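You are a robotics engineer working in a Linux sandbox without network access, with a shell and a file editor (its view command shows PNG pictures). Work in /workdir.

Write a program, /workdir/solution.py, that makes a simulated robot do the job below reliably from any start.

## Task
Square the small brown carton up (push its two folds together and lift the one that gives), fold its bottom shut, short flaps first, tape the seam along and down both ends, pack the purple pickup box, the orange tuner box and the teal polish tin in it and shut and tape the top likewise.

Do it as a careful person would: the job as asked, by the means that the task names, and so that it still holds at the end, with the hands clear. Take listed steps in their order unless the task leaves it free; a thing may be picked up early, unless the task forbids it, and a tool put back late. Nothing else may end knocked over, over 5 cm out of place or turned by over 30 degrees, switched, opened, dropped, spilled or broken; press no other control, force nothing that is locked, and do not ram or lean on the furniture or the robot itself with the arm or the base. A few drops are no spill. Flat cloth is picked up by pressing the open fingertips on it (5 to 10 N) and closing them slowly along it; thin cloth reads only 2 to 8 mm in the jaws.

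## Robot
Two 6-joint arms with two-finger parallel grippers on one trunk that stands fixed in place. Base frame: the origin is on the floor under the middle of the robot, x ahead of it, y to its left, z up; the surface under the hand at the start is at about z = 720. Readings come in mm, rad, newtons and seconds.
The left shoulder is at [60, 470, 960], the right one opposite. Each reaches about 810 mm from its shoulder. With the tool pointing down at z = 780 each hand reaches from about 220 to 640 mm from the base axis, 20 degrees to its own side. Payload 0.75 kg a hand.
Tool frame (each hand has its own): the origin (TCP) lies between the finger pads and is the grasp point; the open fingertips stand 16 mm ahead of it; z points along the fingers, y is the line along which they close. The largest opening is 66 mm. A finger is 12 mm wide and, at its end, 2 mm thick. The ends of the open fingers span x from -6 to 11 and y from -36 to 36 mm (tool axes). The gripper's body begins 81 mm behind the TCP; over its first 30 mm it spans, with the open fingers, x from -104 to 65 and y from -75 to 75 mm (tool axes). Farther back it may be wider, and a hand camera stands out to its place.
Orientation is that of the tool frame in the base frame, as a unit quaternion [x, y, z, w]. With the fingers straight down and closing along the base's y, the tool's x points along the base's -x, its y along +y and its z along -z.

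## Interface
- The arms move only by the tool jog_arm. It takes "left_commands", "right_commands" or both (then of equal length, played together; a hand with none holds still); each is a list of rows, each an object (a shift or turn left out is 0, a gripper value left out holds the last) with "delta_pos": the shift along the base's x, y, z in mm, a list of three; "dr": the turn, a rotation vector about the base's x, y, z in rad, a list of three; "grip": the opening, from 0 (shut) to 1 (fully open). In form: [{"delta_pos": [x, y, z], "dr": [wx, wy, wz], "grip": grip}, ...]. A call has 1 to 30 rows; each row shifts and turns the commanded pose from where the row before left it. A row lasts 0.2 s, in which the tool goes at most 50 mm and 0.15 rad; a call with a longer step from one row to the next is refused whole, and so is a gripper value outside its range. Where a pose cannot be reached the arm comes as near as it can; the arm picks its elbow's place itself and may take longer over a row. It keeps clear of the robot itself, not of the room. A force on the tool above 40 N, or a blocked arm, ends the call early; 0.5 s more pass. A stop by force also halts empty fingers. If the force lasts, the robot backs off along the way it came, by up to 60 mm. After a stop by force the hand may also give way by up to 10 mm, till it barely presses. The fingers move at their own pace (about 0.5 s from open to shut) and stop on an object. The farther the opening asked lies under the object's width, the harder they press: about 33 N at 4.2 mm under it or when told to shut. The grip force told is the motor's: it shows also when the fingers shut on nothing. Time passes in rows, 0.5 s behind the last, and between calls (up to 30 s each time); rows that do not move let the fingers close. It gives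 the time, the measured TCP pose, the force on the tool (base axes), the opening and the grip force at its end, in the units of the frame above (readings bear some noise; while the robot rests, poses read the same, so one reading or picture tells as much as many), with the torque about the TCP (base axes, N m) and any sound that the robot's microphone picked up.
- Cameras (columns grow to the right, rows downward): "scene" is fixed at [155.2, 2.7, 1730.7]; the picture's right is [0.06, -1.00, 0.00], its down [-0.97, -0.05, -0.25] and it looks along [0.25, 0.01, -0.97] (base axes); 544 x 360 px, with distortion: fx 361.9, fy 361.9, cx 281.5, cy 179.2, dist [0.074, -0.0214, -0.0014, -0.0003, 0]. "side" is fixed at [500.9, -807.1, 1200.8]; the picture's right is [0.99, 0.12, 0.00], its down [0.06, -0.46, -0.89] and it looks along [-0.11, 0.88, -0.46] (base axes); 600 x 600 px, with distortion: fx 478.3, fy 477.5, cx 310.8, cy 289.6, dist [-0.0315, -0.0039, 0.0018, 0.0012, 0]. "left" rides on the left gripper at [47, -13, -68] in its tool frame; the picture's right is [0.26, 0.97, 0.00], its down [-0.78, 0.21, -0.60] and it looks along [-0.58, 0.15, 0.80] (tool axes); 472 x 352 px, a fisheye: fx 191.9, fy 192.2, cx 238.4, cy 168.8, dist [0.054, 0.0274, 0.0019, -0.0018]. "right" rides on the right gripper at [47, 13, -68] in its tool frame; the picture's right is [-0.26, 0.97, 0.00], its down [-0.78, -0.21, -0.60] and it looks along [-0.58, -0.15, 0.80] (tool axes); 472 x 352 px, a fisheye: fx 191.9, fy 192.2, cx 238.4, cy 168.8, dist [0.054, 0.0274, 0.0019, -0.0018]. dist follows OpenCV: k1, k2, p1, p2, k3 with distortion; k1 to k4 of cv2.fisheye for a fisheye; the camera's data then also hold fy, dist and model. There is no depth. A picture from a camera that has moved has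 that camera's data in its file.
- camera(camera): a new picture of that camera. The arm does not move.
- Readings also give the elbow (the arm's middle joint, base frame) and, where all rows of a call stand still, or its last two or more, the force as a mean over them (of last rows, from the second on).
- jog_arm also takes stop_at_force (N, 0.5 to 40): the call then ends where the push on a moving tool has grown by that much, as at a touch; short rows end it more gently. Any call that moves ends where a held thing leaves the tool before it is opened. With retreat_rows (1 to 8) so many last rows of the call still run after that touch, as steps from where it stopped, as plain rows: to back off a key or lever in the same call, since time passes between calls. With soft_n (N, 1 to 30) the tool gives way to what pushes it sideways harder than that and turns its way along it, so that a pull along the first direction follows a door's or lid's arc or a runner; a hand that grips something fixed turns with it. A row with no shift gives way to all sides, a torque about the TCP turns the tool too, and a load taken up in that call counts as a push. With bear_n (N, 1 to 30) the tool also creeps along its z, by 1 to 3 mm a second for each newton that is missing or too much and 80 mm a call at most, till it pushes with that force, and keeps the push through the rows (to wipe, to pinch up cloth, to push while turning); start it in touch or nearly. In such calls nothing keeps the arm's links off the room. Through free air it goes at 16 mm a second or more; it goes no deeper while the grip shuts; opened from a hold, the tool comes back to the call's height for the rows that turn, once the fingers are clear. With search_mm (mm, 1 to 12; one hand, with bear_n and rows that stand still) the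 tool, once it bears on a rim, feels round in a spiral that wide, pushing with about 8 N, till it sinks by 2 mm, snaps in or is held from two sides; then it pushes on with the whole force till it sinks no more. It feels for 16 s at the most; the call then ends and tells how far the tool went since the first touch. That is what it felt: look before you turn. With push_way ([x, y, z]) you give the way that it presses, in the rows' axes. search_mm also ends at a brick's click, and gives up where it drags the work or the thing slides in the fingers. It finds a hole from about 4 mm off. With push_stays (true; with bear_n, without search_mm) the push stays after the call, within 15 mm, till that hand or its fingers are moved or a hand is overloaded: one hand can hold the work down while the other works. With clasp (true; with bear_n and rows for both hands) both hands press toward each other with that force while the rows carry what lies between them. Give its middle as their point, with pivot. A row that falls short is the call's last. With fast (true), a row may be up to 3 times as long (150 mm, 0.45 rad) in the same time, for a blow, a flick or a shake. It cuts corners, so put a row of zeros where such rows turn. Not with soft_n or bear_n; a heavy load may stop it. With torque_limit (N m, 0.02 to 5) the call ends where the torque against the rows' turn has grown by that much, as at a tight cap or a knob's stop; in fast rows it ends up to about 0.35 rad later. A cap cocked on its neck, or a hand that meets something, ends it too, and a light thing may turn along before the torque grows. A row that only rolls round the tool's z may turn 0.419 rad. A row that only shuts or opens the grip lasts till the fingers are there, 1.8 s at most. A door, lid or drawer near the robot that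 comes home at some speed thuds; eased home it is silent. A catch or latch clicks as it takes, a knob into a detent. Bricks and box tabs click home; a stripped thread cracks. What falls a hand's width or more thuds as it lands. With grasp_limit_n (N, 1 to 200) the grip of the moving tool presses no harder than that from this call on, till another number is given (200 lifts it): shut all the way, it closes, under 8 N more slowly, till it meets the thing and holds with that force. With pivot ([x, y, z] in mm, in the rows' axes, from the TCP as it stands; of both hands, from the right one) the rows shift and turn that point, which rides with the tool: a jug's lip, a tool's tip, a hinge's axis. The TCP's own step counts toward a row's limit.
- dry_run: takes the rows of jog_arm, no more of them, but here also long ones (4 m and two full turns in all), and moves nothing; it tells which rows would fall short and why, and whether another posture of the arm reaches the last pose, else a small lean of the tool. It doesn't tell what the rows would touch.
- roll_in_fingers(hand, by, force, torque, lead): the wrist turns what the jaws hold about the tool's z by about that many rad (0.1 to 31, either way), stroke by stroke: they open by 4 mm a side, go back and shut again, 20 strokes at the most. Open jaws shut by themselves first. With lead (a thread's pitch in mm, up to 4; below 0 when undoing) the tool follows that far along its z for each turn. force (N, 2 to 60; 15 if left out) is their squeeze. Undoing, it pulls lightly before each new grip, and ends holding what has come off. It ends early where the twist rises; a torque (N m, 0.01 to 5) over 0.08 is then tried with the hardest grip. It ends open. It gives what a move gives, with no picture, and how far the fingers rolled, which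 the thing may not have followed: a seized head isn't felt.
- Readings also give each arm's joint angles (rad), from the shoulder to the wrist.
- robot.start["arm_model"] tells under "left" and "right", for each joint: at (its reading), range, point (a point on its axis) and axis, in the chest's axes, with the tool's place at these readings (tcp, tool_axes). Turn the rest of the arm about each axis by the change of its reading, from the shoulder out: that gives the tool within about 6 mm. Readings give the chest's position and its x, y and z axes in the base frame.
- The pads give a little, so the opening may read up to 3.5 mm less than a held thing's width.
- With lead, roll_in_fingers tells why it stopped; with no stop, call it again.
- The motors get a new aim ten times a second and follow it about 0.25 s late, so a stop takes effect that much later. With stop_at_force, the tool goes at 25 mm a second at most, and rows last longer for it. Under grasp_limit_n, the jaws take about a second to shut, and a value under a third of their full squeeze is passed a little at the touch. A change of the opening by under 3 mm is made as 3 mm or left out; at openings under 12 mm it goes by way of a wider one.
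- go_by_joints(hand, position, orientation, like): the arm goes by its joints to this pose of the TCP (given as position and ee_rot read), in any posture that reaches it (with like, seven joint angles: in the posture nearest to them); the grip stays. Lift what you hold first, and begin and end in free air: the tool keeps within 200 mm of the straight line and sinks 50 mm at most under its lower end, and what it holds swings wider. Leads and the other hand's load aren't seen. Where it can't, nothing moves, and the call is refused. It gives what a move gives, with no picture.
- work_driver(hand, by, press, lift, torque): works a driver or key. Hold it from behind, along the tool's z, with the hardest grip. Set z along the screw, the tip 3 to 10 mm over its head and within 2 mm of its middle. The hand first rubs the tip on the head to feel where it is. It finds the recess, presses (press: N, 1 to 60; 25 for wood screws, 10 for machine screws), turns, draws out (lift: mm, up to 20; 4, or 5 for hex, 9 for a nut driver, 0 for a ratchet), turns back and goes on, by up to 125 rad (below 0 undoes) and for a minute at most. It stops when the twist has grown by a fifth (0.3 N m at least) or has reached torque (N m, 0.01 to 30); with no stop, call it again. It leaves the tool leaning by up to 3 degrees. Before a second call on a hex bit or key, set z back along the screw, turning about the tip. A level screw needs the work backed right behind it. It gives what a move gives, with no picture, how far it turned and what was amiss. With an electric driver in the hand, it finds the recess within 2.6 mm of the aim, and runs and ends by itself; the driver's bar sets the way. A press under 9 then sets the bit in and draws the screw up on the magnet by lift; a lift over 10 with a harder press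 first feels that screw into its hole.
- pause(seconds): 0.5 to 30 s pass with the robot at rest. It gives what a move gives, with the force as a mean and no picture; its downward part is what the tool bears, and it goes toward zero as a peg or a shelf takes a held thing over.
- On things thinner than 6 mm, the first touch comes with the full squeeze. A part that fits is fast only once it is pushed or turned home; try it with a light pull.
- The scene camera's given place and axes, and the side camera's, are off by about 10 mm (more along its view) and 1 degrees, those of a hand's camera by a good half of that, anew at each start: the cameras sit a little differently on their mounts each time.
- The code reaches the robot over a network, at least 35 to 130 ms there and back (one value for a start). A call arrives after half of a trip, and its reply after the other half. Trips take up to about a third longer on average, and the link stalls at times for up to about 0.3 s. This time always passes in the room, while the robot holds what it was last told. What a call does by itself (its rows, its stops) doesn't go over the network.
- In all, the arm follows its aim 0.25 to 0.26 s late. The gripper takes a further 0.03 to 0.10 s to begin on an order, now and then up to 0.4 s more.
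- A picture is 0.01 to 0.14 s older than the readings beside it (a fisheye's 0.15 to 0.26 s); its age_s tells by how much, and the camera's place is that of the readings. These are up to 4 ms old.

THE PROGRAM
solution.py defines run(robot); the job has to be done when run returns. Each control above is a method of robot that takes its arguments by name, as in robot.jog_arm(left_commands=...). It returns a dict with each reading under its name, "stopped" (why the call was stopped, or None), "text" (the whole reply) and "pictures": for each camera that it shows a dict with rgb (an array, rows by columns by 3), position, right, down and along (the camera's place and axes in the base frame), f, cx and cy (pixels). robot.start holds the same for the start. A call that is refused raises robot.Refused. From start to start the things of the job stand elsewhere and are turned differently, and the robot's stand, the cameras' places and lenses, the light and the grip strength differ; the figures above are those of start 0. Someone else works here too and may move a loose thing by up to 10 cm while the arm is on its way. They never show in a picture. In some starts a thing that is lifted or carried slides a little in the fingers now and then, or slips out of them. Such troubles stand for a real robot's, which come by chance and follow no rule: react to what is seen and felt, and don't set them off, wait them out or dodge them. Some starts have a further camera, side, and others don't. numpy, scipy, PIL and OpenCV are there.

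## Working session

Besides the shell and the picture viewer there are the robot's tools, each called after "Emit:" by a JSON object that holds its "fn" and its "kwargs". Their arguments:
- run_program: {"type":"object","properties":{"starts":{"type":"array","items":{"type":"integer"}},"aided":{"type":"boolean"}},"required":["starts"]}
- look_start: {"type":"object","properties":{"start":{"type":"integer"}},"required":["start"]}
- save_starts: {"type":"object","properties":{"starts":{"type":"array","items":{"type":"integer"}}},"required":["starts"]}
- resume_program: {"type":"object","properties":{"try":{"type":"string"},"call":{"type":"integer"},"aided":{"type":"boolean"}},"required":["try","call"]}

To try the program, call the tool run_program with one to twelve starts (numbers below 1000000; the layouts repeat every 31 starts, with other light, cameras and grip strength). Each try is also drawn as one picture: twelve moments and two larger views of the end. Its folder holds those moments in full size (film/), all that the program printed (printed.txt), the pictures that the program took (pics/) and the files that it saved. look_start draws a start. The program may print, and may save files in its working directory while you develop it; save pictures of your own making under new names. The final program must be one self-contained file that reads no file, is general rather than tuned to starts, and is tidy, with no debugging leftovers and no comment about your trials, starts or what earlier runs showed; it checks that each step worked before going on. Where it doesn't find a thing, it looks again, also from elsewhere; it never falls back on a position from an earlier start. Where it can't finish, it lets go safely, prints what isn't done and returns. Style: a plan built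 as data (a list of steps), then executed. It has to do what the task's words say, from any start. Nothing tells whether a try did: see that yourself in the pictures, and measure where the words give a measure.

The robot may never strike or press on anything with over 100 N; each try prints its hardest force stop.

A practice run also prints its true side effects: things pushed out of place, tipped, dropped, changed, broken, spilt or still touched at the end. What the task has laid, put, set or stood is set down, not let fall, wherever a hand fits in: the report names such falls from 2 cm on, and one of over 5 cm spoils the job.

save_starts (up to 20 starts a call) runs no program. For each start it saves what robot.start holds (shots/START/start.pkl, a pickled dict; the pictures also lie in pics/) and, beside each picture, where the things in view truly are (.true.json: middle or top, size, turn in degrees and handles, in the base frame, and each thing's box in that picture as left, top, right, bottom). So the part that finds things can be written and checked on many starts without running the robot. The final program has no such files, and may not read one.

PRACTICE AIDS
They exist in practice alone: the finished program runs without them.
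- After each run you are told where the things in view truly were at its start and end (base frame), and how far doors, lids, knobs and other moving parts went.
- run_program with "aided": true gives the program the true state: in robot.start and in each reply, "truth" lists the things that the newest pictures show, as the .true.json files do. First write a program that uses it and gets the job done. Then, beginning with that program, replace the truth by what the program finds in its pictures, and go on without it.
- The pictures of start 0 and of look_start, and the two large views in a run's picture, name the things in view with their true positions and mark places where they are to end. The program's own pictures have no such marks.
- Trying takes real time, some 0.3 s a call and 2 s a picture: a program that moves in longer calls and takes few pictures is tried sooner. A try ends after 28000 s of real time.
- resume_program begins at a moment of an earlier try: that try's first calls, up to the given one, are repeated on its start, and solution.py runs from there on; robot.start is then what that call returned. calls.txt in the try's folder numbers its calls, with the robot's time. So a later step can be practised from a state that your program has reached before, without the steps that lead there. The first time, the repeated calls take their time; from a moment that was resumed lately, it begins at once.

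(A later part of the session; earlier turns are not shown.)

```bash
cd /workdir; cat src/c_vision.py src/d_things.py
```

```text
# ---------------------------------------------------------------------------------------------------------------------
# Vision: cameras, and the fit of outline models to the edges in their pictures
# ---------------------------------------------------------------------------------------------------------------------
@dataclass
class Camera:
    place: np.ndarray
    axes: np.ndarray
    focal: np.ndarray
    centre: np.ndarray
    dist: np.ndarray
    fisheye: bool

    @classmethod
    def of(cls, picture):
        u, _, vt = np.linalg.svd(np.column_stack([picture['right'], picture['down'], picture['along']]))
        return cls(vec(*picture['position']), u @ vt, vec(picture['f'], picture.get('fy', picture['f'])),
                   vec(picture['cx'], picture['cy']), vec(*picture.get('dist', [0] * 5)),
                   picture.get('model') == 'fisheye')

    def moved(self, by, about=None):
        """The camera shifted by the first three values and turned by the last three, about itself or a point."""
        about, turned = self.place if about is None else about, rotation(by[3:6])
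        return replace(self, place=about + by[:3] + turned @ (self.place - about), axes=turned @ self.axes)

    def pixel(self, points):
        q, k = (points - self.place) @ self.axes, self.dist
        if self.fisheye:
            r = norm(q[..., :2]) + 1e-9
            t = np.arctan2(r, q[..., 2])
            d = q[..., :2] * (t * np.polyval([*k[3::-1], 1], np.minimum(t * t, 3)) / r)[..., None]
        else:
            d = q[..., :2] / np.maximum(q[..., 2:], 1e-3)
            x, y = d[..., 0], d[..., 1]
            r2 = np.minimum(x * x + y * y, 2)
            skew = np.stack([2 * k[2] * x * y + k[3] * (r2 + 2 * x * x), k[2] * (r2 + 2 * y * y) + 2 * k[3] * x * y], -1)
            d = d * np.polyval([k[4], k[1], k[0], 1], r2)[..., None] + skew
        return d * self.focal + self.centre

    def ray(self, pixels):
        want = (np.asarray(pixels, float) - self.centre) / self.focal
        d = want.copy()
        for _ in range(25):
            r = norm(d)[..., None] + 1e-9
            q = np.concatenate([d * np.sin(r) / r, np.cos(r)] if self.fisheye else [d, np.ones_like(r)], -1)
            way = unit(q) @ self.axes.T
            d = d + 0.6 * (want - (self.pixel(self.place + way * 100) - self.centre) / self.focal)
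        return way

    def on_level(self, pixels, z):
        way = self.ray(pixels)
        return self.place + way * ((z - self.place[2]) / way[..., 2])[..., None]


def sample(image, pixels):
    """The image's values at pixel positions of any shape; zero outside it."""
    flat = np.clip(pixels, -1e4, 1e4).astype(np.float32).reshape(-1, 2)
    padded = np.resize(flat, (-(-len(flat) // 1024), 1024, 2))
    values = cv2.remap(image, padded, None, cv2.INTER_LINEAR).reshape(-1, *image.shape[2:])
    return values[:len(flat)].reshape(pixels.shape[:-1] + image.shape[2:])


def above(value, level, softness):
    return np.clip((value - level) / softness + 0.5, 0, 1)


class View:
    """A picture with its camera, and which of its pixels are not taken up by the robot."""

    def __init__(self, picture):
        self.given = self.camera = Camera.of(picture)
        self.rgb, self.hand, self.told = picture['rgb'], None, None
        red, green, blue = np.log(cv2.GaussianBlur(self.rgb.astype(np.float32), (0, 0), 0.7) + 6).transpose(2, 0, 1)
        self.tone, self.redness, self.yellowness = (red + green + blue) / 3, red - green, green - blue
        self.marks = np.dstack([self.tone, 2.0 * self.yellowness - 2.4 * self.redness, 0.5 * (red - blue)])
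        self.usable = np.zeros(self.tone.shape, np.float32)
        self.usable[3:-3, 3:-3] = 1
        if self.camera.fisheye:
            rows, columns = np.indices(self.tone.shape)
            self.usable *= np.hypot(columns - self.camera.centre[0], rows - self.camera.centre[1]) < 226

    def leave_out(self, points, margin=3):
        """Ignore the pixels covered by the convex body with these corners."""
        pairs = (points[:, None] + points[None]).reshape(-1, 3) / 2
        ahead = pairs[unit(pairs - self.camera.place) @ self.camera.axes[:, 2] > 0.15]
        if len(ahead):
            hull = cv2.convexHull(np.round(self.camera.pixel(ahead)).astype(np.int32))
            cv2.fillPoly(self.usable, [hull], 0)
            cv2.polylines(self.usable, [hull], True, 0, 2 * margin + 1)

    def colours(self):
        """How much each pixel is of each named colour, from 0 to 1, judged against the table's own colour."""
        x, y = np.meshgrid(np.arange(220, 590, 8.0), np.arange(-600, 380, 8.0))
        pixels = self.camera.pixel(np.dstack([x, y, np.full_like(x, TABLE)]))
        planes = np.dstack([self.tone, self.redness, self.yellowness])
        seen = sample(planes, pixels)[sample(self.usable, pixels) > 0.99]
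        tone, redness, yellowness = np.median(seen if len(seen) > 50 else planes[self.usable > 0], axis=0)
        r, y = (self.redness - redness) / (redness + yellowness), (self.yellowness - yellowness) / (redness + yellowness)
        hue = np.degrees(np.arctan2(self.yellowness, self.redness) - np.arctan2(yellowness, redness))
        maps = {'card': above(hue, 3.8, 4) * above(r + y, -0.45, 0.2) * above(-hue, -25, 5),
                'purple': above(-y, 0.65, 0.3) * above(r, -0.45, 0.2),
                'orange': above(r + y, 0.55, 0.4) * above(y, 0.2, 0.2),
                'red': above(r, 0.55, 0.3) * above(-y, -0.3, 0.3),
                'white': above(-r - y, 0.35, 0.2) * above(self.tone - tone, 0.4, 0.2),
                'grey': above(-r - y, 0.25, 0.3)}
        return {**maps, 'any': np.max(list(maps.values()), axis=0)}

    def edge_strength(self, pixels, normals, offsets):
        """How much like an edge the picture is, from 0 to 1, at the offsets across each piece of outline."""
        along = normals[..., ::-1] * (1, -1)
        grid = pixels[:, None] + normals[:, None] * offsets[:, None]
        change = sum(sample(self.marks, grid + (along * a + normals * 0.8)[:, None])
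                     - sample(self.marks, grid + (along * a - normals * 0.8)[:, None]) for a in (-3, -1, 1, 3)) / 4
        size = norm(change)
        crest = (size >= np.roll(size, 1, 1)) & (size >= np.roll(size, -1, 1))
        crest[:, 0] = crest[:, -1] = False
        return crest * size ** 2 / (size ** 2 + 0.07 ** 2) * (sample(self.usable, grid) > 0.99)


@dataclass
class Outline:
    """Straight edges that may show in a picture, and the parallelograms that may hide them."""
    edges: np.ndarray
    faces: np.ndarray

    def __add__(self, other):
        return Outline(np.concatenate([self.edges, other.edges]), np.concatenate([self.faces, other.faces]))

    @classmethod
    def of_box(cls, box):
        corners = box.corners()
        return cls(corners[BOX_EDGES], corners[BOX_FACES])

    @classmethod
    def of_rounded(cls, box, eye):
        """A box with rounded edges, which shows only its silhouette; the other edges shrink to nothing."""
        outline, local = cls.of_box(box), (eye - box.middle) @ box.axes
        for k, (i, j) in enumerate(BOX_EDGES):
            facing = (local * CORNERS[i] > box.size / 2)[CORNERS[i] == CORNERS[j]]
            if facing.sum() != 1:
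                outline.edges[k, 1] = outline.edges[k, 0]
        return outline

    @classmethod
    def of_faces(cls, faces):
        faces = np.array(faces)
        return cls(np.stack([faces, np.roll(faces, -1, 1)], 2).reshape(-1, 2, 3), faces)

    @classmethod
    def of_drum(cls, middle, axes, radius, length, eye):
        """A cylinder along the third of the axes, as seen from the eye."""
        local = (eye - middle) @ axes
        graze = np.degrees(np.arccos(min(1, radius / (norm(local[:2]) + 1e-9))))
        angles = azimuth(local) + np.r_[np.arange(0, 360, 22.5), graze, -graze]
        ring = np.column_stack([cosd(angles), sind(angles)]) @ axes[:, :2].T * radius
        low, high = middle + ring - axes[:, 2] * length / 2, middle + ring + axes[:, 2] * length / 2
        i, j = np.arange(16), np.arange(1, 17) % 16
        edges = [np.stack(pair, 1) for pair in ((low[i], low[j]), (high[i], high[j]), (low[16:], high[16:]))]
        caps = [rim[k:16:4] for rim in (low, high) for k in range(4)]
        return cls(np.concatenate(edges), np.concatenate([np.stack([low[i], low[j], high[j], high[i]], 1), caps]))

    def points(self, which, share):
        return self.edges[which, 0] + (self.edges[which, 1] - self.edges[which, 0]) * share[:, None]

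    def hides(self, eye, points):
        origin, a, b = self.faces[:, 0], self.faces[:, 1] - self.faces[:, 0], self.faces[:, 3] - self.faces[:, 0]
        normal, way = np.cross(a, b), points - eye
        reach = ((origin - eye) * normal).sum(1) / (way @ normal.T + 1e-9)
        hit = eye + way[:, None] * reach[..., None] - origin
        area = (normal ** 2).sum(1)
        u, v = (hit * np.cross(b, normal)).sum(2) / area, (hit * np.cross(normal, a)).sum(2) / area
        ahead = (reach > 0) & ((1 - reach) * norm(way)[:, None] > 4)
        return (ahead & (u > 0) & (u < 1) & (v > 0) & (v < 1)).any(1)

    def pieces(self, view, camera, step=7, everywhere=False):
        """The pieces of the edges that show: their edge, their place along it, their pixel and their normal."""
        ends = camera.pixel(self.edges)
        counts = np.clip(np.round(norm(ends[:, 1] - ends[:, 0]) / step), 1, 40).astype(int)
        which = np.repeat(np.arange(len(counts)), counts)
        share = np.concatenate([(np.arange(n) + 0.5) / n for n in counts])
        points = self.points(which, share)
        pixels = camera.pixel(points)
        along = camera.pixel(self.points(which, share + 0.01)) - pixels
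        shown = ((sample(view.usable, pixels) > 0.99) | everywhere) & ~self.hides(camera.place, points)
        shown &= norm(along) * 100 / counts[which] > 1.5
        return which[shown], share[shown], pixels[shown], unit(along[shown, ::-1] * (1, -1))


@dataclass
class Fit:
    values: np.ndarray
    match: float
    count: int
    doubt: np.ndarray
    score: float


def fit(model, guess, spread, blurs=(4, 3, 2, 1.5, 1, 0.8, 0.7), start=None):
    """Move the model's values, known to within the spread, till its outlines lie on edges.

    The model gives a list of (view, camera, outline) for any values. The blurs, in pixels, narrow round by round."""
    guess, spread = np.array(guess, float), np.array(spread, float)
    values, free = np.array(guess if start is None else start, float), np.flatnonzero(spread)
    for blur in blurs:
        nudged = [model(values + np.eye(len(values))[i] * spread[i] * 0.01) for i in free]
        offsets = np.linspace(-1, 1, 4 * int(2.5 * blur + 1) + 1) * int(2.5 * blur + 1)
        normal, pull, found = np.eye(len(free)), (guess - values)[free] / spread[free], [np.zeros(0)]
        for k, (view, camera, outline) in enumerate(model(values)):
            which, share, pixels, normals = outline.pieces(view, camera)
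            if not len(which):
                continue
            likely = view.edge_strength(pixels, normals, offsets) * np.exp(-0.5 * (offsets / blur) ** 2)
            total = likely.sum(1)
            miss = likely @ offsets / (total + 1e-9)
            slope = np.array([((m[k][1].pixel(m[k][2].points(which, share)) - pixels) * normals).sum(1) * 100
                              for m in nudged]).T
            weight = total / (total + 0.25) / (blur ** 2 + 0.5)
            normal, pull = normal + slope.T @ (slope * weight[:, None]), pull + slope.T @ (weight * miss)
            found.append(np.minimum(total, 1))
        values[free] += np.linalg.solve(normal, pull) * spread[free]
    found, doubt = np.concatenate(found), np.zeros(len(values))
    doubt[free] = np.sqrt(np.diag(np.linalg.inv(normal))) * spread[free]
    score = np.log((found + 0.15) / 0.4).sum() - 0.5 * (((values - guess)[free] / spread[free]) ** 2).sum()
    return Fit(values, found.sum() / max(len(found), 1), len(found), doubt, score)


def slab(a, b, length, width):
    """The distance from a rectangle in a thing's top, below zero inside it."""
    return lambda u, v: np.maximum(np.abs(u - a) - length / 2, np.abs(v - b) - width / 2)


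def disc(a, b, radius):
    return lambda u, v: np.hypot(u - a, v - b) - radius


def locate(view, paint, z, around, radius, yaws, cell=3.0):
    """For each yaw: how well and where, at the height z, the patches of colour stand out from what is round them."""
    reach = np.arange(-70, 71) * cell
    u, v = np.meshgrid(reach, reach)
    half = int(max(np.hypot(u, v)[shape(u, v) < 15].max() for _, shape in paint) / cell) + 1
    u, v = np.meshgrid(*[np.arange(-half, half + 1) * cell] * 2)
    x, y = np.meshgrid(*[np.arange(-int(radius / cell) - half, int(radius / cell) + half + 1) * cell] * 2)
    pixels = view.camera.pixel(at_height(around, z) + x[..., None] * X + y[..., None] * Y)
    colours, usable = view.colours(), sample(view.usable, pixels)
    maps = {name: (sample(colours[name].astype(np.float32), pixels) - 0.15) * usable for name, _ in paint}
    peaks = []
    for yaw in yaws:
        score = 0
        for name, shape in paint:
            d = shape(u * cosd(yaw) + v * sind(yaw), v * cosd(yaw) - u * sind(yaw))
            inside, ring = d < 0, (d > 2) & (d < 15)
            kernel = (inside / inside.sum() - ring / ring.sum()) / len(paint)
            score = score + cv2.matchTemplate(maps[name], kernel.astype(np.float32), cv2.TM_CCORR)
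        row, column = np.unravel_index(score.argmax(), score.shape)
        peaks.append((score[row, column], yaw, at_height(around, z) + vec(x[0, column + half], y[row + half, 0], 0)))
    return peaks


# ---------------------------------------------------------------------------------------------------------------------
# The things of the job
# ---------------------------------------------------------------------------------------------------------------------
LONG, SHORT, FLAP, CARD = 210.0, 140.0, 70.0, 3.5
LONG_HINGE, SHORT_HINGE = 50.5, 47.0
TOP, BOTTOM = 0, 1


@dataclass
class Thing:
    middle: np.ndarray
    axes: np.ndarray

    @property
    def yaw(self):
        return azimuth(self.axes[:, 0])

    def moved(self, by):
        """Shifted by the first two values and turned about the upright by the third."""
        return replace(self, middle=self.middle + at_height(by, 0), axes=turn(Z, by[2]) @ self.axes)

    def placed(self, place, yaw):
        return self.moved([*(place - self.middle)[:2], yaw - self.yaw])

    def point(self, *local):
        return self.middle + self.axes @ vec(*local)


@dataclass
class Block(Thing):
    """A box of goods, whose top has a white strip along one side, or the board that the goods lie on."""
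    size: np.ndarray
    colour: str

    def boxes(self):
        return [Box(self.middle, self.axes, self.size)]

    def paint(self):
        length, width, _ = self.size
        if self.colour == 'any':
            return [('any', slab(0, 0, length, width))]
        return [(self.colour, slab(0, -width / 8, length, width * 3 / 4)), ('white', slab(0, width * 3 / 8, length, width / 4))]

    def outline(self, eye):
        outline = Outline.of_box(self.boxes()[0])
        if self.colour != 'any':
            strip = [self.point(*self.size * (end, 0.25, 0.5)) for end in (-0.5, 0.5)]
            outline.edges = np.concatenate([outline.edges, [strip]])
        return outline


@dataclass
class Tin(Block):
    def paint(self):
        return [('grey', disc(0, 0, self.size[0] / 2))]

    def outline(self, eye):
        return Outline.of_drum(self.middle, self.axes, self.size[0] / 2, self.size[2], eye)


@dataclass
class Gun(Thing):
    """The tape gun. Its first axis runs from the handle to the roller, its third along the roller."""
    size = vec(307, 125, 58)
    ROLL, HANDLE, ROLLER, GRIP = vec(38.4, 8.4, 0), vec(-84, -18, 0), vec(142.5, -51, 0), vec(-46, -18, -8)

    def boxes(self):
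        return [Box(self.point(*middle), self.axes, vec(*size)) for middle, size in (
            (self.HANDLE, (140, 24, 36)), (self.ROLL, (110, 110, 58)), ((125, -40, 0), (60, 46, 58)))]

    def paint(self):
        return [('red', slab(*self.HANDLE[:2], 130, 26)), ('red', disc(*self.ROLL[:2], 36))]

    def outline(self, eye):
        hub = Outline.of_drum(self.point(*self.ROLL + 23.5 * Z), self.axes, 36.6, 0, eye)
        return (Outline.of_drum(self.point(*self.ROLL), self.axes, 54, 47, eye) + Outline(hub.edges[:16], hub.faces[:0])
                + Outline.of_drum(self.point(*self.ROLLER), self.axes, 12, 49, eye)
                + Outline.of_rounded(Box(self.point(*self.HANDLE), self.axes, vec(127, 18, 30)), eye))


@dataclass
class Carton(Thing):
    """Its axes run along the front wall, from front to back and to the bottom end. Shear is the angle at its folds.

    Bends holds how far the flaps are folded in: by end (top, bottom) and by wall (front, right, back, left)."""
    shear: float
    bends: np.ndarray

    @property
    def slant(self):
        return self.axes @ vec(cosd(self.shear), sind(self.shear), 0)

    @property
    def upper_end(self):
        return BOTTOM if self.axes[2, 2] > 0 else TOP

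    @property
    def lying(self):
        return self.axes[2, 1] > 0.7

    def moved(self, by):
        """Five further values change the shear and the bends of the upper flaps. A lying front wall stays put."""
        carton = super().moved(by)
        if len(by) > 3:
            fold, carton.shear, carton.bends = carton.at(-1, -1), self.shear + by[3], self.bends.copy()
            carton.bends[self.upper_end] += by[4:8]
            if self.lying:
                carton.middle = carton.middle + fold - carton.at(-1, -1)
        return carton

    def at(self, along, across, height=0):
        """A point by its shares of the half length and half width, and by mm toward the bottom end."""
        return self.middle + self.axes[:, 0] * along * LONG / 2 + self.slant * across * SHORT / 2 + self.axes[:, 2] * height

    def faces(self):
        """The four walls, then the flaps of the top and the bottom; the first side of a flap is its hinge."""
        corners, down = [self.at(*c) for c in ((-1, -1), (1, -1), (1, 1), (-1, 1))], self.axes[:, 2]
        walls, flaps = [], {-1: [], 1: []}
        for k in range(4):
            along = unit(corners[(k + 1) % 4] - corners[k])
            out = np.cross(along, down)
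            a, b = corners[k] + (out - along) * CARD / 2, corners[(k + 1) % 4] + (out + along) * CARD / 2
            half = down * (SHORT_HINGE if k % 2 else LONG_HINGE)
            walls.append([a - half, b - half, b + half, a + half])
            for end, bend in zip((-1, 1), self.bends[:, k]):
                leaf = FLAP * (down * end * cosd(bend) - out * sind(bend))
                c, d = a + along * 4 + half * end, b - along * 4 + half * end
                flaps[end].append([c, d, d + leaf, c + leaf])
        return np.array(walls + flaps[-1] + flaps[1])

    def boxes(self):
        return [Box(f.mean(0), np.column_stack([unit(f[1] - f[0]), unit(f[3] - f[0]), unit(np.cross(f[1] - f[0], f[3] - f[0]))]),
                    vec(norm(f[1] - f[0]), norm(f[3] - f[0]), 2 * CARD)) for f in self.faces()]

    def paint(self):
        return [('card', slab(0, 0, LONG + SHORT, 2 * (LONG_HINGE + FLAP)))]

    def outline(self, eye):
        faces = self.faces()
        edges = np.stack([faces, np.roll(faces, -1, 1)], 2)
        creased = self.bends.ravel() > 15
        return Outline(np.concatenate([edges[:4, 1], edges[4:, 1:].reshape(-1, 2, 3), edges[4:, 0][creased]]), faces)


def flat_carton():
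    return Carton(vec(0, 0, TABLE + 6), np.column_stack([X, Z, -Y]), 2.0, np.zeros((2, 4)))


def order_board():
    return Block(vec(0, 0, TABLE + 4.5), np.eye(3), vec(150, 290, 9), 'any')


def goods():
    def on_board(kind, size, colour):
        return kind(vec(0, 0, TABLE + 9 + size[2] / 2), np.eye(3), vec(*size), colour)

    return {'purple box': on_board(Block, (100, 55, 40), 'purple'), 'orange box': on_board(Block, (95, 50, 45), 'orange'),
            'tin': on_board(Tin, (52, 52, 50), 'grey')}


def outline_of(things, eye):
    outlines = [thing.outline(eye) for thing in things]
    return sum(outlines[1:], outlines[0])
```

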